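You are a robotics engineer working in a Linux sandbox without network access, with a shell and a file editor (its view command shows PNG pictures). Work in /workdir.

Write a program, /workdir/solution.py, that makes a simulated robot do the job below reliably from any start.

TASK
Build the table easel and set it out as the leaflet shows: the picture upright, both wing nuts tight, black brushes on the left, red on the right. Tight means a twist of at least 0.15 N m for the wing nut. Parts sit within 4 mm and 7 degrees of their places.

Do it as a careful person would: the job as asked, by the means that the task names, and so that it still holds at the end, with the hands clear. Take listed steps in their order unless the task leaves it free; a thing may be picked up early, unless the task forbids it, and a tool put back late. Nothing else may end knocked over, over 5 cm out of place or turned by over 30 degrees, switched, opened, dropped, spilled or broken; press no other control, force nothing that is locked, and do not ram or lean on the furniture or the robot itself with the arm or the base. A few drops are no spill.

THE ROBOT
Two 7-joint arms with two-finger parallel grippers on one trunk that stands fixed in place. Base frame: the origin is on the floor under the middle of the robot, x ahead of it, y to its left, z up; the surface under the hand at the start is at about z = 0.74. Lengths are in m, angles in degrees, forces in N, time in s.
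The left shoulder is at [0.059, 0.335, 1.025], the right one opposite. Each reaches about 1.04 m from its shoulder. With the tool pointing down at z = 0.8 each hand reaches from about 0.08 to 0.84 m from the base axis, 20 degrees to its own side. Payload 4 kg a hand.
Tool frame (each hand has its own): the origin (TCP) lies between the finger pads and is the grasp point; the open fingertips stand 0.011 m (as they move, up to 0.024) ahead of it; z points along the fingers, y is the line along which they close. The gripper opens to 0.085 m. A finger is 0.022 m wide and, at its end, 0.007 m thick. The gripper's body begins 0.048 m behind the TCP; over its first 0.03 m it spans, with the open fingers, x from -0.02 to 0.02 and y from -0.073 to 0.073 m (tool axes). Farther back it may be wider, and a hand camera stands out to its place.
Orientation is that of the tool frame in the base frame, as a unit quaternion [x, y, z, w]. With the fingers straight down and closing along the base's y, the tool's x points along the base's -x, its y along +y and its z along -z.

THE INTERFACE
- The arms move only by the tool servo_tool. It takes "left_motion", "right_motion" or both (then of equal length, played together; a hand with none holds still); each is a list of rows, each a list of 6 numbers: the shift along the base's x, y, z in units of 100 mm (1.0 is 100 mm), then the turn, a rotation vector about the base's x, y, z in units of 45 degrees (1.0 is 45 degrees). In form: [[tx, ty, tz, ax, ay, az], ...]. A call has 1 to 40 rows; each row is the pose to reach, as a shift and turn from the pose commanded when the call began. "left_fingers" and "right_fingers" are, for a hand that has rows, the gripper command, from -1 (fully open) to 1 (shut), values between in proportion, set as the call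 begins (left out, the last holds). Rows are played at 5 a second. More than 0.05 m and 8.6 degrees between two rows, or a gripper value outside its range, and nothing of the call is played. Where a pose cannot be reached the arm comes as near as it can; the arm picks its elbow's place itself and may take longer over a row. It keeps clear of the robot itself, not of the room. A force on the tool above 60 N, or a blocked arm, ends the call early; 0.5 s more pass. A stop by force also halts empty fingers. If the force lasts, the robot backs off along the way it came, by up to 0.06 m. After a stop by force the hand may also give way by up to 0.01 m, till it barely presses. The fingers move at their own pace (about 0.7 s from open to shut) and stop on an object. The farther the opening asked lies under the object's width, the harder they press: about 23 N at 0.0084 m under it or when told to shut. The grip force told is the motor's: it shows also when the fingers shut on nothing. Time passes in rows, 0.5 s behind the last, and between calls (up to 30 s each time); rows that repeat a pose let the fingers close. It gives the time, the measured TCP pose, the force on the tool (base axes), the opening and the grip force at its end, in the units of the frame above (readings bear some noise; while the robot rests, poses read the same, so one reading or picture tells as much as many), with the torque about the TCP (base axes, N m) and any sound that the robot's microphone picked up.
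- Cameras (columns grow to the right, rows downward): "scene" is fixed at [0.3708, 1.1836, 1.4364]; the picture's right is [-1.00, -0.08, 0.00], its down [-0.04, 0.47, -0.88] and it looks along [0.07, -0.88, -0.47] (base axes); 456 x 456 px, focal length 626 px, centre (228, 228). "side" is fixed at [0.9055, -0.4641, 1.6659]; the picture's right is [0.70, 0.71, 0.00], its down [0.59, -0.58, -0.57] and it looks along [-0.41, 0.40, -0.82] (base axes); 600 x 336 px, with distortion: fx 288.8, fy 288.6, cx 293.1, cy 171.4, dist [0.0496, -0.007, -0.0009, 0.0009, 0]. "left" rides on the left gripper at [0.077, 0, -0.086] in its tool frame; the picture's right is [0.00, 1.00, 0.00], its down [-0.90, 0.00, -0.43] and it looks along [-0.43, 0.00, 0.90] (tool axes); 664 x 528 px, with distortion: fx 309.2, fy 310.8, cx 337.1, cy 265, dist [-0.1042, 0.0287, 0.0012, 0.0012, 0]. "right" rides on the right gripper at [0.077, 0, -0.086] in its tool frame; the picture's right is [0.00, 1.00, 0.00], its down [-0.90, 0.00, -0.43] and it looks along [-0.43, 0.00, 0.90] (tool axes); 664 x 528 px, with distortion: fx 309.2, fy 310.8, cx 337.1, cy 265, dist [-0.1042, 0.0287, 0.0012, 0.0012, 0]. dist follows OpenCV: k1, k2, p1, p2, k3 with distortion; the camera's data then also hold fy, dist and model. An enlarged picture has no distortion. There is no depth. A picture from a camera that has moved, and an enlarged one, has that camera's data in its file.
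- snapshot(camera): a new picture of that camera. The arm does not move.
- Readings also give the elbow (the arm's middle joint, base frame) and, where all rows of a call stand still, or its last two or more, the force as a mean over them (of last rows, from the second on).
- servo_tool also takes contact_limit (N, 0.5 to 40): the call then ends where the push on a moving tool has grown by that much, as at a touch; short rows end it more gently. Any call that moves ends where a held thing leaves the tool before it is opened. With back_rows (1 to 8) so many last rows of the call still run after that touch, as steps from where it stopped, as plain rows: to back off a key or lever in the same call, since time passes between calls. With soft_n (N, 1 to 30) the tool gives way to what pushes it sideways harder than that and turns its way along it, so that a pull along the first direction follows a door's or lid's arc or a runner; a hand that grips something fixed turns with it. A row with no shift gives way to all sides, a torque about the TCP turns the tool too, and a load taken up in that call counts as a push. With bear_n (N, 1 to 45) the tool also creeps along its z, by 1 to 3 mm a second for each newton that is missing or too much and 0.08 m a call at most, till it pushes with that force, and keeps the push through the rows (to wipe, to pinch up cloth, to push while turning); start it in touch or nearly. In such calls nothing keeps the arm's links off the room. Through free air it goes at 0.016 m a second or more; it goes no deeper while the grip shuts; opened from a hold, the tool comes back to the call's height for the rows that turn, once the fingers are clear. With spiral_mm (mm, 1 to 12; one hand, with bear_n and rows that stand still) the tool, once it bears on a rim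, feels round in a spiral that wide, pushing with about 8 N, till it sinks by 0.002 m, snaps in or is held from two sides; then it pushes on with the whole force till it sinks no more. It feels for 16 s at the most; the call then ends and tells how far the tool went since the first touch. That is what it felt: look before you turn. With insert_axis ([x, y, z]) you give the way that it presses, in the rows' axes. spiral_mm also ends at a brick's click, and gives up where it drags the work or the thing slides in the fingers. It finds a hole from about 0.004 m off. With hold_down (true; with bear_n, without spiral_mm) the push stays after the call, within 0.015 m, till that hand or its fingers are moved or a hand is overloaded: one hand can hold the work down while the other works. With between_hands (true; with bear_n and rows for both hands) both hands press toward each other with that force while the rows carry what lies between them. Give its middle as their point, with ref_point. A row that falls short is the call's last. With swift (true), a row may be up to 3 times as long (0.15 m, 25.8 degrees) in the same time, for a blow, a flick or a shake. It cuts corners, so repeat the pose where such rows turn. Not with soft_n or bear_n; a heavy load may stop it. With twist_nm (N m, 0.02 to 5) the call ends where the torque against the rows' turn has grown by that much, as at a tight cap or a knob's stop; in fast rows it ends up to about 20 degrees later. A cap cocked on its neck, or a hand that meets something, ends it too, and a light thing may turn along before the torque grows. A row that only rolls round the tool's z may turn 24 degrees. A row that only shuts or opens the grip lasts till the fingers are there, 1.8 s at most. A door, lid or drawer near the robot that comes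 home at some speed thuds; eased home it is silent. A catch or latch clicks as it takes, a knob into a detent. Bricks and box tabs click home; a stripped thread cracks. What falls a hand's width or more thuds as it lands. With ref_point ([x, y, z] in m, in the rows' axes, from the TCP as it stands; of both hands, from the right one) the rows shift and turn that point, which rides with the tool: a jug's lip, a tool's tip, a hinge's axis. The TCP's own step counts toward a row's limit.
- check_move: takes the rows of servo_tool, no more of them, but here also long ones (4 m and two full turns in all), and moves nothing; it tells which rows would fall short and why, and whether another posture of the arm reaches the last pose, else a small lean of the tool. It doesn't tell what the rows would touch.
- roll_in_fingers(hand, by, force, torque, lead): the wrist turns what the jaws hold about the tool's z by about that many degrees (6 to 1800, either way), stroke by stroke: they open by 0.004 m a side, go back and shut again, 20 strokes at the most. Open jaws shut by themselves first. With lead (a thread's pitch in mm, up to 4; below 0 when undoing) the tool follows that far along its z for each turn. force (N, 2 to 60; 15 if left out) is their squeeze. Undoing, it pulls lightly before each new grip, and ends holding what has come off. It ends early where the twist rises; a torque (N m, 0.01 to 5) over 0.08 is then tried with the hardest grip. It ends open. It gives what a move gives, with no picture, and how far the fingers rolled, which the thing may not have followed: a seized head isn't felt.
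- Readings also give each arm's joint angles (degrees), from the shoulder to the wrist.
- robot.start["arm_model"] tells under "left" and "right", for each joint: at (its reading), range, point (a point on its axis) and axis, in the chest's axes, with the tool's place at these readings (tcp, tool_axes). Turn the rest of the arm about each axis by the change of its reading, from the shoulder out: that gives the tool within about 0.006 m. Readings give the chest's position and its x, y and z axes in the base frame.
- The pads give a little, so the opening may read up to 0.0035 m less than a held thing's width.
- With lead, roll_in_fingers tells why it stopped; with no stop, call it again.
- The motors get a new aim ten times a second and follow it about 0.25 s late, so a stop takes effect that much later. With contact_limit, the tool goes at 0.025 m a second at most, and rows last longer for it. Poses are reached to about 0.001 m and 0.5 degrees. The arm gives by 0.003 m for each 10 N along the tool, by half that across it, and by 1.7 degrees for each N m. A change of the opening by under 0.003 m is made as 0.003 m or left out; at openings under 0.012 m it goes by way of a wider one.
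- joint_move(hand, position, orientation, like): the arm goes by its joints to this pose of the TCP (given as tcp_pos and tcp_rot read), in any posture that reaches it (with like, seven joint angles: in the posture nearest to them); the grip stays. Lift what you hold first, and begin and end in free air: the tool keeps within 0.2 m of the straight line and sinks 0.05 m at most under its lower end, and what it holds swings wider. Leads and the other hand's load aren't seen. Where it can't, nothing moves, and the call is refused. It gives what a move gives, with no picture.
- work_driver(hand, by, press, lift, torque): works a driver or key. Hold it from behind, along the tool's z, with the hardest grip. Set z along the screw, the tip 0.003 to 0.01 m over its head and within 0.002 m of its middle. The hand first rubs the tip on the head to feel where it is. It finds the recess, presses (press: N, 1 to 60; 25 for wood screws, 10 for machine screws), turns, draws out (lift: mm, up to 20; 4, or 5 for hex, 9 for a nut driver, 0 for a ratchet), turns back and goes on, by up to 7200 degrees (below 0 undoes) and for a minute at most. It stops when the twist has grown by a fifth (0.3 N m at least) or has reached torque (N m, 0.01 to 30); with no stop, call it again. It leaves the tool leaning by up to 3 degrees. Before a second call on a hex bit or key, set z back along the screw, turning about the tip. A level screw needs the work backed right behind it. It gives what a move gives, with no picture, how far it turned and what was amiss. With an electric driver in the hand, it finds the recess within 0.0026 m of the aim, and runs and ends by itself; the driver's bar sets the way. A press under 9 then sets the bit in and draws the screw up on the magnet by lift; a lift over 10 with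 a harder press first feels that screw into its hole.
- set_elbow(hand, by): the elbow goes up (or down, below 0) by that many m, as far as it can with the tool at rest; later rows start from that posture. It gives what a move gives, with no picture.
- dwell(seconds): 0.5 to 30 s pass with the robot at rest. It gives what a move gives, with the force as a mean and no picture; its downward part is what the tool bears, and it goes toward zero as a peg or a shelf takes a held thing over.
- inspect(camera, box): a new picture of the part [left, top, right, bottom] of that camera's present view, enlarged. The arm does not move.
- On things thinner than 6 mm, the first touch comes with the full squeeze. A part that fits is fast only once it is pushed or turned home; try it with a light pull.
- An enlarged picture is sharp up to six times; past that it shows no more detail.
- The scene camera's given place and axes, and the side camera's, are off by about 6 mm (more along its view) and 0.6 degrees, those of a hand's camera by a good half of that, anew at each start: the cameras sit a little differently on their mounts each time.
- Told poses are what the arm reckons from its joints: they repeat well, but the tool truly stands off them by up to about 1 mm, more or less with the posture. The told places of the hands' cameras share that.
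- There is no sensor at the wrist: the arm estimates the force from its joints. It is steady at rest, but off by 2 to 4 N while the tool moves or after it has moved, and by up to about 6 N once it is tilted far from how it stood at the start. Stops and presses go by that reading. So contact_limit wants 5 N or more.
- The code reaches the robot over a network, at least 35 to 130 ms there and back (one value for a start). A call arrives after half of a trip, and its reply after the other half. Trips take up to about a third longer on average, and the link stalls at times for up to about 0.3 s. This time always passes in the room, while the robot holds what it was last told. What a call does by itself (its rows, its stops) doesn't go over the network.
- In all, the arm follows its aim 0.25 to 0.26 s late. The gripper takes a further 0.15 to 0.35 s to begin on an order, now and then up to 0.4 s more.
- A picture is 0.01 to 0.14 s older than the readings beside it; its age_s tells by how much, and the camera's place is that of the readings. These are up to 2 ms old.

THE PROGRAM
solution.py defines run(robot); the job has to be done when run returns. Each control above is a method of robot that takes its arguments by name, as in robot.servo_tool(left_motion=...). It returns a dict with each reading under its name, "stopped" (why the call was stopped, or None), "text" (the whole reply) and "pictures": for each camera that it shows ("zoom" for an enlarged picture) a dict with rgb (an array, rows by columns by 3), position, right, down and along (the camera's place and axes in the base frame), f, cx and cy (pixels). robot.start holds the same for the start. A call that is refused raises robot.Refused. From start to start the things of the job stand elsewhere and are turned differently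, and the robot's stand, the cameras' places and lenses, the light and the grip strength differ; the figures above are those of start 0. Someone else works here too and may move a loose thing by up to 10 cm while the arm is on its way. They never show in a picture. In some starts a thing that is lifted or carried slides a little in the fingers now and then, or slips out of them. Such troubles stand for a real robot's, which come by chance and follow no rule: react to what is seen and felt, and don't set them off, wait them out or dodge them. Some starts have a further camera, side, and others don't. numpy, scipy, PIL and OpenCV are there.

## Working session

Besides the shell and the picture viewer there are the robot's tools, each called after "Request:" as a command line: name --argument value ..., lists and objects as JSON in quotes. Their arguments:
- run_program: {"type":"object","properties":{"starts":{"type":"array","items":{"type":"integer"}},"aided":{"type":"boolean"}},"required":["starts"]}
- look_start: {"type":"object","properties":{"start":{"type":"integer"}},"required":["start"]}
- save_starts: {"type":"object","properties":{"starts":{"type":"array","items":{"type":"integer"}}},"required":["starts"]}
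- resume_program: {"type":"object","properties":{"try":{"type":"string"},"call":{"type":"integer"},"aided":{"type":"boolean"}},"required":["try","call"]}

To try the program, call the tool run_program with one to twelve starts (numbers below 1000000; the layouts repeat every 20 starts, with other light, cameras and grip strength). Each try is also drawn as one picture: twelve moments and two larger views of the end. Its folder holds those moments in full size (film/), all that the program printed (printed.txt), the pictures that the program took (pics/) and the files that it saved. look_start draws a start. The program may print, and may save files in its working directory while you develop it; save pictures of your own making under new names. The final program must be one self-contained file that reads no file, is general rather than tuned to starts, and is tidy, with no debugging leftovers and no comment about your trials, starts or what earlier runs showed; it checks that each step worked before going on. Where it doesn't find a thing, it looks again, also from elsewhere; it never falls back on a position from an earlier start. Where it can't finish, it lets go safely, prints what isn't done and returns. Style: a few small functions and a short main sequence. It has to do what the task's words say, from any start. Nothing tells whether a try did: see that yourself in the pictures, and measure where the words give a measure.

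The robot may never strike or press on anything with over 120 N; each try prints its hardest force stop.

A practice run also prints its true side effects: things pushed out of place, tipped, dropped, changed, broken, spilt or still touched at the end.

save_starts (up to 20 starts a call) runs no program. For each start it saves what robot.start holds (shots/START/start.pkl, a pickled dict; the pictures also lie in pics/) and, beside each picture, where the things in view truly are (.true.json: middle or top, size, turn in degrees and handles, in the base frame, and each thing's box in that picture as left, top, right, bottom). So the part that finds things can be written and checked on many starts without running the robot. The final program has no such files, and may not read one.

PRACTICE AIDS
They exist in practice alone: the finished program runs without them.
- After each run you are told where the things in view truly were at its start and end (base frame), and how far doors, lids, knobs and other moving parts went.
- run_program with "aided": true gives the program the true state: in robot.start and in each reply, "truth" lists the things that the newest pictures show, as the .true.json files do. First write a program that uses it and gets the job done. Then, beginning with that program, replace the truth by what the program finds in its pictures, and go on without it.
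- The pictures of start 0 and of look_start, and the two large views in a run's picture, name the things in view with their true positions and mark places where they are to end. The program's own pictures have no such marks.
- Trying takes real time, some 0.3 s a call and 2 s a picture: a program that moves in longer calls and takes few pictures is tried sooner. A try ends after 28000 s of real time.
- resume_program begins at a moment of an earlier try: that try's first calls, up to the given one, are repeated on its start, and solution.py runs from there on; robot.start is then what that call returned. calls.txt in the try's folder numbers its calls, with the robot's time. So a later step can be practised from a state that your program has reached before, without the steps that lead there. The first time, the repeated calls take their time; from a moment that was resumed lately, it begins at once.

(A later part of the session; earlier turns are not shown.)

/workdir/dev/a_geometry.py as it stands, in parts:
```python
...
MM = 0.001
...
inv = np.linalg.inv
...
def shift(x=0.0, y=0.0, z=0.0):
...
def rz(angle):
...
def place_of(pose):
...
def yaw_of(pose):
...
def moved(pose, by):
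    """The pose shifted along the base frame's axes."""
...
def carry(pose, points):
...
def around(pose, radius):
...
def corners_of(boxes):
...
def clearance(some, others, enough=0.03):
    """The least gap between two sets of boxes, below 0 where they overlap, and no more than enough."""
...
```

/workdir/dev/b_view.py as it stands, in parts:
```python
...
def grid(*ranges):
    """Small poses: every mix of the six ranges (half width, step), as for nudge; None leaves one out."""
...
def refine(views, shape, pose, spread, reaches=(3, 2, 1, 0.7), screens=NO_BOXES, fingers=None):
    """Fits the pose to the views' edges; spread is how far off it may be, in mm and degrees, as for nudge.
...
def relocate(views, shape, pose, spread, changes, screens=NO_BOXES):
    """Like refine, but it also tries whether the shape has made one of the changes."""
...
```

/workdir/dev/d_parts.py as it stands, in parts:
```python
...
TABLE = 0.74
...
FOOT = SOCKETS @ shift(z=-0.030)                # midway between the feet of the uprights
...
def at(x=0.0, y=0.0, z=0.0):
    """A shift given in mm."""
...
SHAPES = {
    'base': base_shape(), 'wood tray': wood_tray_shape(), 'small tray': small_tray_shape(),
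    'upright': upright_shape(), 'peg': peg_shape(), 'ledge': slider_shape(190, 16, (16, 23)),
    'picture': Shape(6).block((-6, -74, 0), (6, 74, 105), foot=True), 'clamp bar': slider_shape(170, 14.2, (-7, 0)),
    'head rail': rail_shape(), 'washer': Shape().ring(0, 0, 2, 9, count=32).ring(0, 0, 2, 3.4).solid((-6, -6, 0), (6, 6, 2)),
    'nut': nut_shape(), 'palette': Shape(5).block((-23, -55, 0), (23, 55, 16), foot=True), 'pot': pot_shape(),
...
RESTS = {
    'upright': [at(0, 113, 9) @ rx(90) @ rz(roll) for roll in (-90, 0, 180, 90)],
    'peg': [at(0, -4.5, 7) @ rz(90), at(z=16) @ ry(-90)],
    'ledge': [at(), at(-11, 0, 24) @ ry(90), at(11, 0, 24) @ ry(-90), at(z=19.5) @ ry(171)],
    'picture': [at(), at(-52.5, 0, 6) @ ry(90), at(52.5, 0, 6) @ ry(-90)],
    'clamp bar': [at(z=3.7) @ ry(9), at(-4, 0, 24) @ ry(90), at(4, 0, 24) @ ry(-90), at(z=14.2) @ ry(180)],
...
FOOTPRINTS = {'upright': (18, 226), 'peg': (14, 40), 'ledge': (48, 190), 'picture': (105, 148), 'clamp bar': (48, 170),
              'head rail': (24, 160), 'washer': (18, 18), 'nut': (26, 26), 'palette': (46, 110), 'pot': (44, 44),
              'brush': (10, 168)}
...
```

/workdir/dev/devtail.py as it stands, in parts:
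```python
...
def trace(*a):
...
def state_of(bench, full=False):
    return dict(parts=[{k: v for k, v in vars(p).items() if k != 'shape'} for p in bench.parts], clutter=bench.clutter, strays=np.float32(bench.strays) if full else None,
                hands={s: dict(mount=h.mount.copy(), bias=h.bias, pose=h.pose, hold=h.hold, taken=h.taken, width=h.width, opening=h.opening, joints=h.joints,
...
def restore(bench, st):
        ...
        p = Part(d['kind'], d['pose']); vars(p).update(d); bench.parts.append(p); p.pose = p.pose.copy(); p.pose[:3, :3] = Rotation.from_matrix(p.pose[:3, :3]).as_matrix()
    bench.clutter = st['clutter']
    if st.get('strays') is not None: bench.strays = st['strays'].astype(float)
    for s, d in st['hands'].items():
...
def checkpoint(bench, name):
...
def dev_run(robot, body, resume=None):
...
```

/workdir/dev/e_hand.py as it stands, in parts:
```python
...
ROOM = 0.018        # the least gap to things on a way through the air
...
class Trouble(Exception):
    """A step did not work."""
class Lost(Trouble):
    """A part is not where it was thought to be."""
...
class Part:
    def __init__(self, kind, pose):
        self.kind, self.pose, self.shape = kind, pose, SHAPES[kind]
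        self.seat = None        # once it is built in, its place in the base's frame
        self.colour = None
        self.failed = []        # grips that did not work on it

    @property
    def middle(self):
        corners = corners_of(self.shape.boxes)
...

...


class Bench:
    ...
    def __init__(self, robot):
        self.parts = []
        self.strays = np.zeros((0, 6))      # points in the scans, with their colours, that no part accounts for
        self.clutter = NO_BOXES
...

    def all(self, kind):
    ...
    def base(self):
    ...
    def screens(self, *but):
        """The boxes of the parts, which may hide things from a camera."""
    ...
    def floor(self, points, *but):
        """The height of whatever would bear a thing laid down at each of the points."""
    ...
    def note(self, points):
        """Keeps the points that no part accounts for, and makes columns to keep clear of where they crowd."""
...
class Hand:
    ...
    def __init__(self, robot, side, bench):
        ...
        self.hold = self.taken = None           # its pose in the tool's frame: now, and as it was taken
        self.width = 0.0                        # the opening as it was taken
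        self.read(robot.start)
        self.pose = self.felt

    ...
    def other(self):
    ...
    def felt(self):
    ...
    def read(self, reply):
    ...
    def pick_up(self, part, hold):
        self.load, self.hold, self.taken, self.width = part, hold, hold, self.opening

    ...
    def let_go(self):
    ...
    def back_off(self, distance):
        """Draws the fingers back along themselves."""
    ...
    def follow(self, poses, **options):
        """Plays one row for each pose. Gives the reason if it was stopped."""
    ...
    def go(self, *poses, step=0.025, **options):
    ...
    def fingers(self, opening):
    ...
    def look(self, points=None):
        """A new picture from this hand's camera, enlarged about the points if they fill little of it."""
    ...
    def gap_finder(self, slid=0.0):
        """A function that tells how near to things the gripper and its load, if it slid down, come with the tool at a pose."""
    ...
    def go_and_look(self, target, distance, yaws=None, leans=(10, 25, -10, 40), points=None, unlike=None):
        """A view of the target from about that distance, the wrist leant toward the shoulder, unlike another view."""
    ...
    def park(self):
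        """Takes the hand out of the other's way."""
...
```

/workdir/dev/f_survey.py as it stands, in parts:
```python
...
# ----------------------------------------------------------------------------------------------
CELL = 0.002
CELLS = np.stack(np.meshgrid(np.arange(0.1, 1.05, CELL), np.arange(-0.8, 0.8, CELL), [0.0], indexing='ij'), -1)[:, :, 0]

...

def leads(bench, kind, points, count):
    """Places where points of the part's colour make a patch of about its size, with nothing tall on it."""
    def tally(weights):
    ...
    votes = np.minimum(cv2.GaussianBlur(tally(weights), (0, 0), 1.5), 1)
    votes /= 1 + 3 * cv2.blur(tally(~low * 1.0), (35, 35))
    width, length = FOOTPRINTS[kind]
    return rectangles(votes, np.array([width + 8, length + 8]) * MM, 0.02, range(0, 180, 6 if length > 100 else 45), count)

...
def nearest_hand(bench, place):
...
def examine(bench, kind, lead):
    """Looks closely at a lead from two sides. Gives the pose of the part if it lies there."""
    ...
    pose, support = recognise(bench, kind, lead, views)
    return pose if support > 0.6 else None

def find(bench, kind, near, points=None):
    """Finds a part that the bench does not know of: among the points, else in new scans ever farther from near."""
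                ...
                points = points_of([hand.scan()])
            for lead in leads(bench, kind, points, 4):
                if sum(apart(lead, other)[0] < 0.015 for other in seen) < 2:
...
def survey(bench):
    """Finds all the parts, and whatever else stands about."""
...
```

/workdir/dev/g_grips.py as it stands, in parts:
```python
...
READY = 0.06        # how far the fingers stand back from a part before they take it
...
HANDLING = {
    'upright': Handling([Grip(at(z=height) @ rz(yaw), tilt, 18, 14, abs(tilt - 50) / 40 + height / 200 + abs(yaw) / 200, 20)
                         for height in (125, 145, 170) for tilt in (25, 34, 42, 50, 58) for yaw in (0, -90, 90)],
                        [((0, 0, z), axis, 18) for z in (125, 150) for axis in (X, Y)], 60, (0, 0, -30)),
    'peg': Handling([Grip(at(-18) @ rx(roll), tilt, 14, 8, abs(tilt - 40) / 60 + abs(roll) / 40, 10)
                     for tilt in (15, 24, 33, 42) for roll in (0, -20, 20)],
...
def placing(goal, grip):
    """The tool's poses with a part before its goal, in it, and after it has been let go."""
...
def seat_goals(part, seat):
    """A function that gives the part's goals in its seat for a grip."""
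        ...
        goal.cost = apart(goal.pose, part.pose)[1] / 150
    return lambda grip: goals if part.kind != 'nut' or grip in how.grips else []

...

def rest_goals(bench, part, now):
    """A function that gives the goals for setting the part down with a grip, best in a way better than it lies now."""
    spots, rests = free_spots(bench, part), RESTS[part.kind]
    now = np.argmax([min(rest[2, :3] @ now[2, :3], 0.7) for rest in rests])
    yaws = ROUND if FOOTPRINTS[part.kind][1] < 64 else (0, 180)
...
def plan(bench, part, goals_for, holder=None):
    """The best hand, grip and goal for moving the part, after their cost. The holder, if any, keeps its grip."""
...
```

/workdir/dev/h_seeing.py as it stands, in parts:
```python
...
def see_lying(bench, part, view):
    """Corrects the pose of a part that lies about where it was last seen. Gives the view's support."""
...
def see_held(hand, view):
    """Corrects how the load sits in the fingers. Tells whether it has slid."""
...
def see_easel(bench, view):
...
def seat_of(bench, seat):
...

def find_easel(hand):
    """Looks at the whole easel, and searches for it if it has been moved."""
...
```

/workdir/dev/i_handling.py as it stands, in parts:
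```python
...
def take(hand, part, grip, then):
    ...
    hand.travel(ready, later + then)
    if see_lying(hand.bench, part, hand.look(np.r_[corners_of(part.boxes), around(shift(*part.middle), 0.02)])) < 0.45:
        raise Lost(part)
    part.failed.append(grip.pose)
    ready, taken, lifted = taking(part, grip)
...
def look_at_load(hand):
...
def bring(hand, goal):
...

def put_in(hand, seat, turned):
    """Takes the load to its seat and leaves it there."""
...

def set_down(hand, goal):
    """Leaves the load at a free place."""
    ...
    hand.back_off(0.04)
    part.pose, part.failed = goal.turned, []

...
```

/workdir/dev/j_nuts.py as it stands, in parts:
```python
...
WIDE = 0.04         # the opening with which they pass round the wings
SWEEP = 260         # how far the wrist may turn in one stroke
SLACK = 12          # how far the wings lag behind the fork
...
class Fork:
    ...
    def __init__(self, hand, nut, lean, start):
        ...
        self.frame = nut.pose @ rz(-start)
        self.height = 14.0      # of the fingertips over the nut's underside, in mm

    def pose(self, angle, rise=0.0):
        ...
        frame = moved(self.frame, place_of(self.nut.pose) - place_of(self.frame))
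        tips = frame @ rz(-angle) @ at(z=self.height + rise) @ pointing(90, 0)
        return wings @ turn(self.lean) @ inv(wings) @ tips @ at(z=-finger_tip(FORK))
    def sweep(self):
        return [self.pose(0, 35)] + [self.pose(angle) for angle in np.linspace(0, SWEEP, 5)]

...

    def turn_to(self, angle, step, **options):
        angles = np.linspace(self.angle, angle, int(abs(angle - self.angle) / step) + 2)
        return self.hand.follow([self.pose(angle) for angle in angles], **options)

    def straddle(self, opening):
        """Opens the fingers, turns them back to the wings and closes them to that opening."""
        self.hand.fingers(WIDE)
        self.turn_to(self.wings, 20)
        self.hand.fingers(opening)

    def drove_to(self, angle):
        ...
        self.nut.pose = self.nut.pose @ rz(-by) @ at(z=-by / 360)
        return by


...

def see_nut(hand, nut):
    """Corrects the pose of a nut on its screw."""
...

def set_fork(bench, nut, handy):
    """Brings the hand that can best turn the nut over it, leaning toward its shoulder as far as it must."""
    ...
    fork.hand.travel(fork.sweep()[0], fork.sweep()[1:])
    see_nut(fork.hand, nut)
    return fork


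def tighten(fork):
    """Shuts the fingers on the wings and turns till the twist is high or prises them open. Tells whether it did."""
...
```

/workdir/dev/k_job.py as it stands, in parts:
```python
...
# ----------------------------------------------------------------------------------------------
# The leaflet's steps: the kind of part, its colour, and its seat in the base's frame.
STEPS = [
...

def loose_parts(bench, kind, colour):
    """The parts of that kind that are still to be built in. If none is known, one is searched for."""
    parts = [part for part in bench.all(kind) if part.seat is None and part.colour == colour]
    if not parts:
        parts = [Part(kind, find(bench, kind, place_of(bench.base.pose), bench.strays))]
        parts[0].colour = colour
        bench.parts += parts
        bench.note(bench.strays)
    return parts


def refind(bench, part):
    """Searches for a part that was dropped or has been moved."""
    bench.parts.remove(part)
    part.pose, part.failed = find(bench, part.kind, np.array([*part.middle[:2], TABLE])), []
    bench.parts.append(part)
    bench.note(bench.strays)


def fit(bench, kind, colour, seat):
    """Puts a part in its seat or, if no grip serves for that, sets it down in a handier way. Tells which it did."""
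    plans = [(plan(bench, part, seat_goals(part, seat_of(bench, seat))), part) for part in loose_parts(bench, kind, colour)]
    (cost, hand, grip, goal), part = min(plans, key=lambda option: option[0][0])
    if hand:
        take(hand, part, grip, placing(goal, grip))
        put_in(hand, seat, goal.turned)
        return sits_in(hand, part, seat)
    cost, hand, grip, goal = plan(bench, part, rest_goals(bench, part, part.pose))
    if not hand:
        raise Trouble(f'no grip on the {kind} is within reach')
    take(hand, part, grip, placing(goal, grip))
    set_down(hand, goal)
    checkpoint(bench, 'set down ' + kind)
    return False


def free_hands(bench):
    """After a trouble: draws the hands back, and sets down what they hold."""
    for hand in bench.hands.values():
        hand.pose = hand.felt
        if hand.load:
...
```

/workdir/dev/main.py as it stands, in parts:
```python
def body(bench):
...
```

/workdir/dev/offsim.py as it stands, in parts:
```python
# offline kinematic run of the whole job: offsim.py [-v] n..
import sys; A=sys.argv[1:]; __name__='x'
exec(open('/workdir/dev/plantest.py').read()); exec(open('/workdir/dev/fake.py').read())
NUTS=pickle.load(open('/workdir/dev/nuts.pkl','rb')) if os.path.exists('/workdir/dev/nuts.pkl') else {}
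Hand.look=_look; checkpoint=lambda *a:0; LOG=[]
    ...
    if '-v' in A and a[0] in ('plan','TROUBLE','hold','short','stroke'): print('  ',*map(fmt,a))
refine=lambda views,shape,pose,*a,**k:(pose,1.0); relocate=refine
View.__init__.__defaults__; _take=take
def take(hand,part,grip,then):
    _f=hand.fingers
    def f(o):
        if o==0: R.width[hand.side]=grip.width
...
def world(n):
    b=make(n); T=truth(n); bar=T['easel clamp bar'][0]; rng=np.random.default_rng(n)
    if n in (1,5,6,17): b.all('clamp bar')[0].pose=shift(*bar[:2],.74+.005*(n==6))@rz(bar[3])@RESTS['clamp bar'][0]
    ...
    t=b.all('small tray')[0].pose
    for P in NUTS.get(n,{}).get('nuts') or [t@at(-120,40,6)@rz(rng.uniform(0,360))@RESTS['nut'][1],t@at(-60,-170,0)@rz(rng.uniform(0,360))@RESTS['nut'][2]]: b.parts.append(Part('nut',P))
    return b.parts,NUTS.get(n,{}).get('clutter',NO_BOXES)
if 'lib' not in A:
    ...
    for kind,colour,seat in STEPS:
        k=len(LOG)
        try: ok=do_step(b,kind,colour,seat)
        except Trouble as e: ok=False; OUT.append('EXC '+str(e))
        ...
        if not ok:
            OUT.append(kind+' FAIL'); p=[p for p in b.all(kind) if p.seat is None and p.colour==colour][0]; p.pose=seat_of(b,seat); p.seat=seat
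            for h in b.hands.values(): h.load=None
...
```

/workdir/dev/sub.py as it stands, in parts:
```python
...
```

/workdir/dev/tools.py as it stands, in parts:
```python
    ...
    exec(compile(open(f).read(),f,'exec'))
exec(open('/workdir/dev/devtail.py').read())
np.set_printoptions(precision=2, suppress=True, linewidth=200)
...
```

```bash
cd /workdir; cat > /tmp/e1.py <<'EOF'
exec(open('/workdir/dev/sub.py').read())
sub('e_hand.py',"""        self.seat = None        # once it is built in, its place in the base's frame
        self.colour = None
        self.failed = []        # grips that did not work on it
""","""        self.seat = None        # once it is built in, its place in the base's frame
        self.fast = False       # whether it has been checked there
        self.lay = pose         # where it was last at rest
        self.colour = None
        self.failed = []        # grips that did not work on it
""")
sub('e_hand.py',"""        self.parts = []
        self.strays""","""        self.parts, self.lost = [], []
        self.strays""")
sub('e_hand.py',"""    @property
    def built(self):""","""    def seated(self, seat):
        return next((part for part in self.parts if np.array_equal(part.seat, seat)), None)

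    @property
    def built(self):""")
sub('e_hand.py',"""        self.width = 0.0                        # the opening as it was taken
""","""        self.width = 0.0                        # the opening as it was taken
        self.misses = 0                         # how often it has failed to put its load in
""")
sub('e_hand.py',"self.load, self.hold, self.taken, self.width = part, hold, hold, self.opening","self.load, self.hold, self.taken, self.width, self.misses = part, hold, hold, self.opening, 0")
sub('f_survey.py',"def leads(bench, kind, points, count):","def leads(bench, kind, points, near, count):")
sub('f_survey.py',"""    votes /= 1 + 3 * cv2.blur(tally(~low * 1.0), (35, 35))
""","""    votes /= 1 + 3 * cv2.blur(tally(~low * 1.0), (35, 35)) + (np.linalg.norm((CELLS - near)[..., :2], axis=2) / 0.5) ** 2
""")
sub('f_survey.py',"leads(bench, kind, points, 4)","leads(bench, kind, points, near, 4)")
sub('f_survey.py',"return pose if support > 0.6 else None","return pose if support > SURE else None")
sub('f_survey.py',"CELL = 0.002\n","SURE = 0.64         # the least support with which a part counts as seen\nCELL = 0.002\n")
sub('g_grips.py',"""    return lambda grip: goals if part.kind != 'nut' or grip in how.grips else []""",
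"""    return lambda grip: goals if part.kind != 'nut' or (abs(grip.pose[0, 1]) > 0.95 and grip.pose[2, 2] < -0.8) else []""")
sub('i_handling.py',"""around(shift(*part.middle), 0.02)])) < 0.45:
        raise Lost(part)
    part.failed.append(grip.pose)""","""around(shift(*part.middle), 0.02)])) < SURE - 0.04:
        raise Lost(part)
    part.lay = part.pose
    part.failed.append(grip.pose)""")
between('i_handling.py','def put_in(hand','def set_down','''def seat_peg(hand, seat, turned):
    """Sets the peg into its hole and presses it home, while the other hand holds the base."""
    hold_base_down(hand.other, placing(HANDLING['peg'].goal(seat_of(hand.bench, seat), turned), hand.grip), seat[1, 3])
    enter(hand, seat, turned)
    hand.let_go()
    press_peg_home(hand, seat)
    hand.other.back_off(READY)


def put_in(hand, seat, turned):
    """Takes the load to its seat and leaves it there. If that does not work, it draws the load back."""
    bench, part, how = hand.bench, hand.load, HANDLING[hand.load.kind]
    hand.misses += 1
    bring(hand, how.goal(seat_of(bench, seat), turned))
    if see_easel(bench, hand.look()) < 0.4:
        find_easel(hand)
        bring(hand, how.goal(seat_of(bench, seat), turned))
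    goal = how.goal(seat_of(bench, seat), turned)
    hand.go(placing(goal, hand.grip)[0], step=0.015)
    checkpoint(hand.bench, 'hover ' + part.kind)
    try:
        if part.kind == 'nut':
            start_thread(hand, enter(hand, seat, turned))
        elif part.kind == 'peg':
            seat_peg(hand, seat, turned)
        else:
            slide_home(hand, enter(hand, seat, turned))
            hand.let_go()
    except Trouble:
        if hand.load:
            back = max(0, goal.depth + goal.hover - way_left(hand, goal))
            hand.go(moved(hand.felt, -back * goal.way), step=0.004, contact_limit=15)
        raise
    hand.back_off(0.04)
    part.seat = seat
    if part.kind != 'nut':
        part.pose = seat_of(bench, seat) @ (np.eye(4) if part.kind == 'picture' else turned)


''')
between('i_handling.py','    part.pose, part.failed = goal.turned',None,'''    part.pose, part.lay, part.failed = goal.turned, goal.turned, []
''')
sub('h_seeing.py','def find_easel(hand):','''def view_of(bench, part):
    """A close view of where the part is thought to be."""
    hand, corners = nearest_hand(bench, part.middle), corners_of(part.boxes)
    return hand.go_and_look(part.middle, 0.27 + np.ptp(corners, axis=0).max() / 2,
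                            points=np.r_[corners, around(shift(*part.middle), 0.07)])


def sits_in(bench, part, view):
    """Tells whether the view shows the part in its seat."""
    see_easel(bench, view)
    pose, support = refine([view], part.shape, part.pose, (2, 2, 2, 1.5, 1.5, 1.5), screens=bench.screens(part))
    trace('seated', part.kind, inv(part.pose) @ pose, support)
    return support > SURE


def find_easel(hand):''')
sub('j_nuts.py',"""    hand.fingers(WIDE)
    hand.back_off(0.035)
    see_nut(hand, nut)
""","""    hand.fingers(WIDE)
""")
between('j_nuts.py','def see_nut','def set_fork','''def see_nut(hand, nut, along):
    """Corrects the pose of a nut on its screw; along it, by about that many mm. Gives the angle that it lagged by."""
    view = hand.look(around(nut.pose, 0.03))
    changes = grid((4, 1), (4, 1), None, None, None, (90, 7.5))
    pose, support = relocate([view], nut.shape, nut.pose, (1.5, 1.5, along, 0.1, 0.1, 6), changes)
    trace('  nut', inv(nut.pose) @ pose, support)
    if support < 0.5:
        raise Lost(nut)
    lag, nut.pose = yaw_of(inv(nut.pose) @ pose), pose
    return abs(lag)


''')
sub('j_nuts.py',"    see_nut(fork.hand, nut)\n","    see_nut(fork.hand, nut, 2)\n")
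sub('j_nuts.py',"""        self.hand.fingers(WIDE)
        self.turn_to(self.wings, 20)""","""        self.turn_to(self.wings, 20)""")
sub('j_nuts.py','"""Opens the fingers, turns them back to the wings and closes them to that opening."""','"""Turns the open fingers back to the wings and closes them to that opening."""')
sub('j_nuts.py',"""        self.height = 14.0      # of the fingertips over the nut's underside, in mm
""","")
sub('j_nuts.py',"at(z=self.height + rise)","at(z=BARREL + 1.5 + rise)")
sub('j_nuts.py',"SWEEP = 260 ","BARREL = 9          # the height of the nut without its wings, in mm\nSWEEP = 260 ")
sub('j_nuts.py',"self.pose(0, 35)","self.pose(0, 38)")
sub('j_nuts.py',"""    def straddle(self, opening):""","""    def straddle(self, opening, rise=0.0):""")
sub('j_nuts.py',"""    def turn_to(self, angle, step, **options):""","""    def turn_to(self, angle, step, rise=0.0, **options):""")
sub('j_nuts.py',"[self.pose(angle) for angle in angles], **options","[self.pose(angle, rise) for angle in angles], **options")
sub('j_nuts.py',"self.turn_to(self.wings, 20)","self.turn_to(self.wings, 20, rise)")
sub('j_nuts.py',"""        return by
""","")
between('j_nuts.py','def tighten',None,'''def feel_barrel(fork):
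    """Lowers the fork round the wings till it touches the nut's barrel, and corrects the nut's height."""
    hand, nut = fork.hand, fork.nut
    hand.go(fork.pose(0, 4), step=0.008)
    fork.straddle(FORK, 4)
    if not hand.go(fork.pose(fork.wings, -7), step=0.7 * MM, contact_limit=6):
        raise Lost(nut)
    higher = (place_of(hand.felt) - place_of(fork.pose(fork.wings, -1.5))) @ nut.pose[:3, 2]
    trace('barrel', higher * 1000)
    nut.pose = nut.pose @ shift(z=higher)
    hand.go(fork.pose(fork.wings))
    hand.fingers(WIDE)
    see_nut(hand, nut, 0)


def tighten(fork):
    """Shuts the fingers on the wings and turns till the twist is high or prises them open. Tells whether it did."""
    hand = fork.hand
    fork.straddle(0)
    calm, width, tight = hand.torque, hand.opening, False
    for angle in np.arange(fork.wings + 4, fork.wings + 76, 4):
        hand.follow([fork.pose(angle)])
        twist = (calm - hand.torque) @ hand.felt[:3, 2]
        tight = 2 * MM < width < 6 * MM and (twist > TIGHT or hand.opening > width + 3 * MM)
        if tight or (angle > fork.wings + 40 and twist < 0.15):
            break
    trace('tighten', tight, fork.angle - fork.wings, twist, width * 1000, hand.opening * 1000)
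    fork.drove_to(fork.angle - 25 * tight)
    hand.fingers(WIDE)
    return tight


def run_down(bench, nut, handy):
    """Spins a nut that has caught its thread down its screw, stroke by stroke, and tightens it."""
    see_nut(handy, nut, 2) if np.linalg.norm(place_of(handy.felt) - nut.middle) < 0.09 else None
    fork = set_fork(bench, nut, handy)
    feel_barrel(fork)
    for _ in range(24):
        fork.straddle(FORK)
        met = fork.turn_to(SWEEP, 14, twist_nm=0.25)
        trace('stroke', met and 'met', fork.angle - fork.wings, fork.hand.opening * 1000)
        fork.drove_to(fork.angle - SLACK)
        fork.hand.fingers(WIDE)
        if (see_nut(fork.hand, nut, 0) > 25 or met) and tighten(fork):
            return fork.hand.back_off(0.04)
    raise Trouble('the nut did not get tight')
''')
sub('j_nuts.py',"    see_nut(handy, nut, 2) if np.linalg.norm(place_of(handy.felt) - nut.middle) < 0.09 else None\n","")
between('k_job.py','def loose_parts',None,'''def loose_parts(bench, kind, colour):
    """The parts of that kind that are still to be built in. If none is known, one is searched for."""
    parts = [part for part in bench.all(kind) if part.seat is None and part.colour == colour]
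    if not parts:
        near = bench.all('small tray')[0] if kind in ('nut', 'pot') else bench.base
        parts = [Part(kind, find(bench, kind, place_of(near.pose), bench.strays))]
        parts[0].colour = colour
        bench.parts += parts
        bench.note(bench.strays)
    return parts


def refind(bench, part, seat):
    """Looks for a part that slipped or has been moved: in its seat, where it lay, and then round where it was last."""
    last, part.fast = part.middle, False
    home = seat_of(bench, seat)
    bench.parts.append(part)
    if np.linalg.norm(np.cross(place_of(part.pose) - place_of(home), home[:3, :3] @ HANDLING[part.kind].way)) < 0.012:
        part.pose, part.seat = home @ rz(yaw_of(inv(home) @ part.pose) * (part.kind == 'nut')), seat
        if sits_in(bench, part, view_of(bench, part)):
            return
    part.pose, part.seat = part.lay, None
    if np.linalg.norm((part.middle - last)[:2]) < 0.06 and see_lying(bench, part, view_of(bench, part)) > SURE + 0.1:
        return
    bench.parts.remove(part)
    near = np.array([*last[:2], TABLE])
    pose = examine(bench, part.kind, shift(*near)) if FOOTPRINTS[part.kind][1] < 100 else None
    part.pose = part.lay = find(bench, part.kind, near) if pose is None else pose
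    part.failed = []
    bench.parts.append(part)
    bench.note(bench.strays)


def move_part(bench, parts, seat, holder):
    """Puts one of the parts in the seat or, if no grip serves for that, sets it down in a handier way."""
    plans = [(plan(bench, part, seat_goals(part, seat_of(bench, seat)), holder), part) for part in parts]
    (_, hand, grip, goal), part = min(plans, key=lambda option: option[0][0])
    direct = hand and not (holder and holder.misses > 1)
    if not direct:
        _, hand, grip, goal = plan(bench, part, rest_goals(bench, part), holder)
    if not hand:
        raise Trouble(f'no way to move the {part.kind} is within reach')
    if not holder:
        take(hand, part, grip, placing(goal, grip))
    if direct:
        put_in(hand, seat, goal.turned)
    else:
        set_down(hand, goal)
        checkpoint(bench, 'set down ' + part.kind)


def make_fast(bench, part):
    """Tightens a nut. Any other part is checked by eye, from where the hand is and, in doubt, from nearer."""
    hand = min(bench.hands.values(), key=lambda hand: np.linalg.norm(place_of(hand.felt) - part.middle))
    if part.kind == 'nut':
        run_down(bench, part, hand)
    elif not (sits_in(bench, part, hand.look()) or sits_in(bench, part, view_of(bench, part))):
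        raise Lost(part)
    part.fast = True
    checkpoint(bench, 'done ' + part.kind)


def advance(bench, kind, colour, seat):
    """Does the next thing that one of the leaflet's steps needs."""
    holder = next((hand for hand in bench.hands.values() if hand.load), None)
    if holder:
        see_held(holder, look_at_load(holder))
        move_part(bench, [holder.load], seat, holder)
    elif bench.lost:
        part = bench.lost.pop()
        refind(bench, part, seat)
    elif bench.seated(seat):
        make_fast(bench, bench.seated(seat))
    else:
        move_part(bench, loose_parts(bench, kind, colour), seat, None)


def free_hands(bench):
    """After a trouble: draws the hands back from whatever they are near."""
    for hand in bench.hands.values():
        hand.pose = hand.felt
        if hand.gap_finder()(hand.pose) < ROOM - 5 * MM:
            if hand.load:
                hand.go(moved(hand.pose, 0.015 * Z), step=0.005, contact_limit=12)
            else:
                hand.back_off(0.04)


def do_step(bench, kind, colour, seat):
    """Works on one of the leaflet's steps till it is done. Tells whether it is."""
    shaken = False
    for _ in range(PATIENCE):
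        if bench.seated(seat) and bench.seated(seat).fast:
            return True
        try:
            if shaken:
                shaken = False
                free_hands(bench)
            advance(bench, kind, colour, seat)
        except Trouble as trouble:
            trace('TROUBLE', kind, trouble)
            shaken = True
            if isinstance(trouble, Lost) and trouble.part in bench.parts:
                bench.parts.remove(trouble.part)
                bench.lost.append(trouble.part)
            checkpoint(bench, 'trouble')
    return False
''')
sub('k_job.py',"# The leaflet's steps:","PATIENCE = 16       # how many moves a step may take\n\n# The leaflet's steps:")
sub('g_grips.py',"def rest_goals(bench, part, now):","def rest_goals(bench, part):")
sub('g_grips.py',"rest[2, :3] @ now[2, :3]","rest[2, :3] @ part.pose[2, :3]")
sub('devtail.py',"    return dict(parts=[{k: v for k, v in vars(p).items() if k != 'shape'} for p in bench.parts],","    return dict(lost=[{k: v for k, v in vars(p).items() if k != 'shape'} for p in bench.lost], parts=[{k: v for k, v in vars(p).items() if k != 'shape'} for p in bench.parts],")
sub('devtail.py',"    bench.clutter = st['clutter']\n","""    bench.clutter = st['clutter']; bench.lost = []
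    for d in st.get('lost', []):
        p = Part(d['kind'], d['pose']); vars(p).update(d); bench.lost.append(p)
    for p, d in zip(bench.parts, st['parts']):
        if 'fast' not in d: p.fast = p.seat is not None
""")
EOF
python3 /tmp/e1.py
cat > dev/main_full.py <<'EOF'
def body(bench):
    if not bench.parts:
        survey(bench); checkpoint(bench,'survey')
    for kind,colour,seat in STEPS:
        if not do_step(bench,kind,colour,seat): print('gave up at',kind); break
    for h in bench.hands.values(): h.park()
def run(robot): dev_run(robot, body, RESUME)
RESUME=None
EOF
cp dev/main_full.py dev/main.py; dev/build.sh; cat dev/plantest.py; cat dev/tools.py | head -60
```

```text
exec(open('dev/tools.py').read())
def truth(n):
    T={}
    for f in glob.glob(f'shots/{n}/pics/*.true.json'):
        for t in json.load(open(f))['things']: T.setdefault(t['name'],set()).add((*t['centre'],t['yaw']+90))
    return {k:sorted(v) for k,v in T.items()}
def make(n):
    S=pickle.load(open(f'shots/{n}/start.pkl','rb')); b=Bench(types.SimpleNamespace(start=S)); T=truth(n)
    P=lambda k,i=0: shift(*T[k][i][:2],.74)@rz(T[k][i][3])
    b.parts.append(Part('base',P('easel base')))
    for kind,k in (('wood tray','easel ledge'),('small tray','four well china palette')):
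        b.parts+=[Part(kind,P(k))]+[Part(nm,P(k)@pl) for nm,pl in PACKED[kind]]
    for i in (0,1): b.parts.append(Part('pot',shift(*T['blue water pot'][i][:2],T['blue water pot'][i][2]-.021)))
    return b
SEATS=[('upright',0,FOOT@at(0,-60)),('upright',1,FOOT@at(0,60)),('peg',0,FOOT@at(-9,60,50)),('peg',1,FOOT@at(-9,-60,50)),('ledge',0,FOOT@at(-7,0,57)),('picture',0,FOOT@at(-15.5,0,73)),('clamp bar',0,FOOT@at(-7,0,178)),('head rail',0,FOOT@at(0,0,205)),('washer',0,FOOT@at(0,60,215)),('washer',1,FOOT@at(0,-60,215)),('palette',0,at(-64.2,0,18.4)),('pot',0,at(-62.2,112.2,18.4)),('pot',1,at(-62.2,-112.2,18.4)),('brush',0,at(72,128.2,18.4)),('brush',2,at(18,128.2,18.4)),('brush',1,at(72,-128.2,18.4)),('brush',3,at(18,-128.2,18.4))]
def desc(T):
    z=T[:3,2]; return 't%.0f>%.0f c%.0f'%(np.degrees(np.arccos(-z[2])),np.degrees(np.arctan2(-z[1],-z[0])),yaw_of(T@ry(180)))
if __name__=='__main__':
  for n in map(int,sys.argv[1:]):
    b=make(n); out=[]; log=[]; trace=lambda *a: log.append(a); t=time.time()
    for kind,i,seat in SEATS:
        p=b.all(kind)[i]; S=b.base.pose@seat
        try:
            h,g,tn=plan(b,p,S); goal=S@tn; poses=stations(p,g,goal); q,c=h.chain.best_posture(poses,h.joints); h.joints=h.chain.track(q,path_through(poses,.1,20))[0][0]
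            out.append('%s %s %.1f %s/%s'%(kind[:4],h.side[0],log[-1][2],desc(p.pose@g.pose),desc(goal@g.pose)))
        except Trouble: out.append(kind[:4]+' FAIL'); goal=S
        p.pose=S
    print(n,'%.0fs'%(time.time()-t),' | '.join(out))
import sys, pickle, glob, os
for f in sorted(glob.glob('/workdir/dev/[a-z]_*.py')):
    exec(compile(open(f).read(),f,'exec'))
exec(open('/workdir/dev/devtail.py').read())
np.set_printoptions(precision=2, suppress=True, linewidth=200)
def draw(view, items, k=1, img=None):
    im = cv2.resize(np.ascontiguousarray(view.rgb[:,:,::-1]),None,fx=k,fy=k,interpolation=cv2.INTER_CUBIC) if img is None else img
    for shape,pose in items:
        P,T=view.contour(shape,pose)
        for u,v in view.project(carry(pose,P)):
            cv2.circle(im,(int(round(((u+.5)*k-.5)*16)),int(round(((v+.5)*k-.5)*16))),16,(255,0,255),-1,cv2.LINE_AA,4)
    return im
def sheet(ims, cols, w=None, out='/tmp/a.png'):
    if w: ims=[cv2.resize(i,(w,int(i.shape[0]*w/i.shape[1])),interpolation=cv2.INTER_AREA) for i in ims]
    w=max(i.shape[1] for i in ims); h=max(i.shape[0] for i in ims); rows=(len(ims)+cols-1)//cols
    M=np.zeros((rows*h,cols*w,3),np.uint8)
    for i,im in enumerate(ims): M[(i//cols)*h:(i//cols)*h+im.shape[0],(i%cols)*w:(i%cols)*w+im.shape[1]]=im
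    cv2.imwrite(out,M)
def ortho(view, frame, xr, yr, res):
    xs=np.arange(xr[1],xr[0],-res); ys=np.arange(yr[1],yr[0],-res)
    G=np.stack(np.meshgrid(xs,ys,indexing='ij'),-1); G=np.concatenate([G,np.zeros_like(G[...,:1])],-1)*MM
    im=np.ascontiguousarray(view.sample(view.rgb,view.project(carry(frame,G)))[:,:,::-1])
    for x in np.arange(np.ceil(xr[0]/20)*20,xr[1],20):
        r=min(im.shape[0]-1,int((xr[1]-x)/res)); im[r,::4]=(255,255,0); cv2.putText(im,f'{x:.0f}',(0,r),0,.35,(255,0,0))
    for y in np.arange(np.ceil(yr[0]/20)*20,yr[1],20):
        c=min(im.shape[1]-1,int((yr[1]-y)/res)); im[::4,c]=(255,255,0); cv2.putText(im,f'{y:.0f}',(c,10),0,.35,(255,0,0))
    return im
def fit_dims(views, build, par, free, mounts=(), reaches=(5,4,3,2,1.5,1,1,.7,.7), per_view=0.0, quiet=False):
    """build(par)->[(shape,pose)]; free names; mounts: arrays adjusted in place; per_view: sigma mm of own camera offsets"""
    par=dict(par); base=[v.mount for v in views]; own=np.zeros((len(views),6))
    m0=[m.copy() for m in mounts]
    def setx(x):
        p=dict(par); p.update(zip(free,x[:len(free)])); k=len(free)
        for m in mounts: m[:]=x[k:k+6]; k+=6
        for i,v in enumerate(views): v.mount=base[i]+(x[k+6*i:k+6*i+6] if per_view else 0)
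        return p
    x=np.r_[[par[k] for k in free],*mounts,own.ravel() if per_view else []]
    w0=np.r_[[1/20]*len(free),*[[1/4]*3+[1/.5]*3]*len(mounts),([1/per_view]*3+[1/(per_view*.15)]*3)*len(views) if per_view else []]
    x0=x.copy()
    for reach in reaches:
        items=build(setx(x)); M=[]
        for vi,v in enumerate(views):
            for ii,(s,T) in enumerate(items):
                P,D=v.contour(s,T,np.concatenate([NO_BOXES]+[T2@s2.boxes for jj,(s2,T2) in enumerate(items) if jj!=ii])); A=s.contour(carry(inv(T),place_of(v.pose)))[0]; idx=np.array([np.abs(A-p_).sum(1).argmin() for p_ in P],int)
                if len(P)==0: continue
                px,n,sc=v.trace(T,P,D); off,st=v.find_edges(px,n,np.maximum(reach*sc,2))
                ok=st>0.05
                M.append((vi,ii,idx[ok],(px+n*off[:,None])[ok],n[ok],sc[ok]))
        def res(x,items=None,only=None,r0=None):
            p=setx(x); items=items or build(p); out=[]
            for j,(vi,ii,idx,q,n,sc) in enumerate(M):
                if only is not None and vi!=only: out.append(r0[j]); continue
                s,T=items[ii]; v=views[vi]
                P=s.contour(carry(inv(T),place_of(v.pose)))[0][idx]
                out.append(((v.project(carry(T,P))-q)*n).sum(1)/sc)
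            return out
        R0=res(x); r=np.concatenate(R0); nf=len(free); nm=nf+6*len(mounts)
        J=np.stack([(np.concatenate(res(x+1e-3*np.eye(len(x))[k],None if k<nf else items,(k-nm)//6 if k>=nm else None,R0))-r)/1e-3 for k in range(len(x))],1)
        d=np.zeros(len(x))
        for it in range(12):
```

```bash
cd /workdir; cat > /tmp/e2.py <<'EOF'
exec(open('/workdir/dev/sub.py').read())
sub('k_job.py',"part.pose, part.seat = home @ rz(yaw_of(inv(home) @ part.pose) * (part.kind == 'nut')), seat","part.pose, part.seat = part.pose if part.kind == 'nut' else home, seat")
sub('offsim.py',"refine=lambda views,shape,pose,*a,**k:(pose,1.0); relocate=refine","""refine=lambda views,shape,pose,*a,**k:(pose,1.0); relocate=refine
see_stud=lambda *a:0; see_nut=lambda *a:90
def feel_barrel(fork): fork.hand.go(fork.pose(0,4),step=.008)
def tighten(fork): OUT.append('fork %s%.0f'%(fork.hand.side[0],np.linalg.norm(fork.lean))); return True
PLACES={0:[(.405,-.238),(.487,-.478)],1:[(.32,-.215),(.37,-.42)],2:[(.475,-.347),(.415,-.545)],5:[(.33,-.275),(.275,-.213)],6:[(.44,-.497),(.32,-.397)],12:[(.455,-.64),(.24,-.372)],16:[(.2,-.263),(.205,-.367)],17:[(.455,-.21),(.435,-.453)]}""")
between('offsim.py',"    for P in NUTS.get(n","    return b.parts","""    def lie(xy):
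        for k in range(200):
            q=np.array([*xy,0])+rng.normal(0,.0002*k,3)*(1,1,0); P=shift(q[0],q[1],b.floor(q[None])[0])@rz(rng.uniform(0,360))@RESTS['nut'][rng.integers(1,4)]
            if clearance(moved(P,.003*Z)@SHAPES['nut'].boxes,b.screens())>.001: return P
    for P in NUTS.get(n,{}).get('nuts') or [lie(xy) for xy in PLACES.get(n,[carry(t,(-.12,.04,0))[:2],carry(t,(-.06,-.17,0))[:2]])]: b.parts.append(Part('nut',P))
""")
sub('offsim.py',"rng=np.random.default_rng(n)","rng=np.random.default_rng(n+SEED)")
sub('offsim.py',"NUTS=pickle","SEED=int(os.environ.get('SEED',0)); NUTS=pickle")
sub('offsim.py',"""        k=len(LOG)
        try: ok=do_step(b,kind,colour,seat)""","""        k=len(LOG); skip='-nuts' in A and kind!='nut'
        try: ok=not skip and do_step(b,kind,colour,seat)""")
sub('offsim.py',"OUT.append(kind+' FAIL'); p=","OUT+=[kind+' FAIL']*(not skip); p=")
sub('offsim.py',"p.pose=seat_of(b,seat); p.seat=seat","p.pose=seat_of(b,seat); p.seat=seat; p.fast=True")
EOF
python3 /tmp/e2.py; (python3 dev/offsim.py -nuts 0 1 2 5 > /tmp/o1 2>&1 &  python3 dev/offsim.py -nuts 6 12 16 17 > /tmp/o2 2>&1; wait; cat /tmp/o1 /tmp/o2 | cut -c1-400)
```

```text
0 cpu 12 sim 219 swing 24 calls 118 nut r5.5 nut l5.1 fork l7 nut r9.5 nut r4.0 fork r14
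1 cpu 18 sim 193 swing 4 calls 110 nut r6.6 nut l5.6 fork l7 nut r7.1 nut r2.3 fork r14
2 cpu 49 sim 641 swing 14 calls 461 nut r6.1 nut r5.2 nut r4.7 nut r4.7 nut r4.7 nut r4.7 nut r4.7 nut r4.8 nut r4.8 nut r4.8 nut r4.8 nut r4.8 nut r4.8 nut r4.8 nut r4.8 nut r4.8 nut FAIL nut r5.6 nut r5.2 nut r4.7 nut r4.7 nut r4.7 nut r4.7 nut r4.7 nut r4.7 nut r4.7 nut r4.7 nut r4.8 nut r4.8 nut r4.8 nut r4.8 nut r4.8 nut r4.8 nut FAIL
5 cpu 18 sim 238 swing 30 calls 134 nut r10.2 nut r4.1 fork r14 nut r10.9 nut r8.0 nut r2.0 fork r7
6 cpu 8 sim 107 swing 14 calls 60 nut r6.1 nut r3.4 fork r14 T:no way to move the nut is with T:no way to move the nut is with nut FAIL
12 cpu 11 sim 233 swing 53 calls 131 nut r5.2 nut r2.1 fork r0 nut r5.4 nut r1.9 fork r0
16 cpu 40 sim 119 swing 29 calls 65 nut r8.2 nut r2.1 fork r7 T:no way to move the nut is with T:no way to move the nut is with nut FAIL
17 cpu 43 sim 638 swing 11 calls 458 nut r6.0 nut r5.3 nut r4.7 nut r4.8 nut r4.8 nut r4.8 nut r4.8 nut r4.8 nut r4.8 nut r4.8 nut r4.8 nut r4.8 nut r4.8 nut r4.8 nut r4.8 nut r4.8 nut FAIL nut r7.1 nut r5.3 nut r4.7 nut r4.7 nut r4.7 nut r4.7 nut r4.7 nut r4.7 nut r4.7 nut r4.7 nut r4.7 nut r4.7 nut r4.7 nut r4.7 nut r4.7 nut r4.7 nut FAIL
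```

```bash
cd /workdir; cat > /tmp/t1.py <<'EOF'
__name__='x'
exec(open('/workdir/dev/plantest.py').read())
for n in range(20):
    b=make(n); out=[]
    for y in (60,-60):
        S=b.base.pose@FOOT@at(0,y,230); best=[]
        for h in b.hands.values():
            v=place_of(S)-h.chain.points[1]; L=np.linalg.norm(v)
            best.append(np.degrees(np.arccos(np.clip((.72**2-L*L-.334**2)/(2*.334*L),-1,1))-np.arccos(S[:3,2]@v/L)))
        out.append('%.0f'%min(best))
    print(n,place_of(b.base.pose)[:2].round(3),'%.0f'%yaw_of(b.base.pose),out,end=' | ')
EOF
python3 /tmp/t1.py
```

```text
0 [0.53 0.05] 4 ['1', '11'] | 1 [0.5  0.05] 6 ['-6', '5'] | 2 [ 0.61 -0.09] 1 ['19', '13'] | 3 [ 0.48 -0.02] 1 ['-2', '-5'] | 4 [ 0.51 -0.09] 0 ['3', '-6'] | 5 [ 0.46 -0.  ] -1 ['-6', '-7'] | 6 [ 0.52 -0.04] 8 ['2', '3'] | 7 [ 0.49 -0.05] 3 ['1', '-4'] | 8 [0.47 0.12] -6 ['-12', '-5'] | 9 [0.6  0.01] -5 ['18', '16'] | 10 [0.53 0.03] 1 ['4', '8'] | 11 [ 0.49 -0.04] 4 ['0', '-3'] | 12 [ 0.38 -0.09] -4 ['-20', '-39'] | 13 [ 0.41 -0.04] 7 ['-15', '-18'] | 14 [0.47 0.12] 0 ['-14', '-5'] | 15 [ 0.4  -0.04] -2 ['-14', '-25'] | 16 [ 0.4  -0.04] 7 ['-18', '-18'] | 17 [0.57 0.01] 0 ['12', '13'] | 18 [ 0.57 -0.04] 5 ['12', '11'] | 19 [ 0.42 -0.05] 6 ['-13', '-18'] | 
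```

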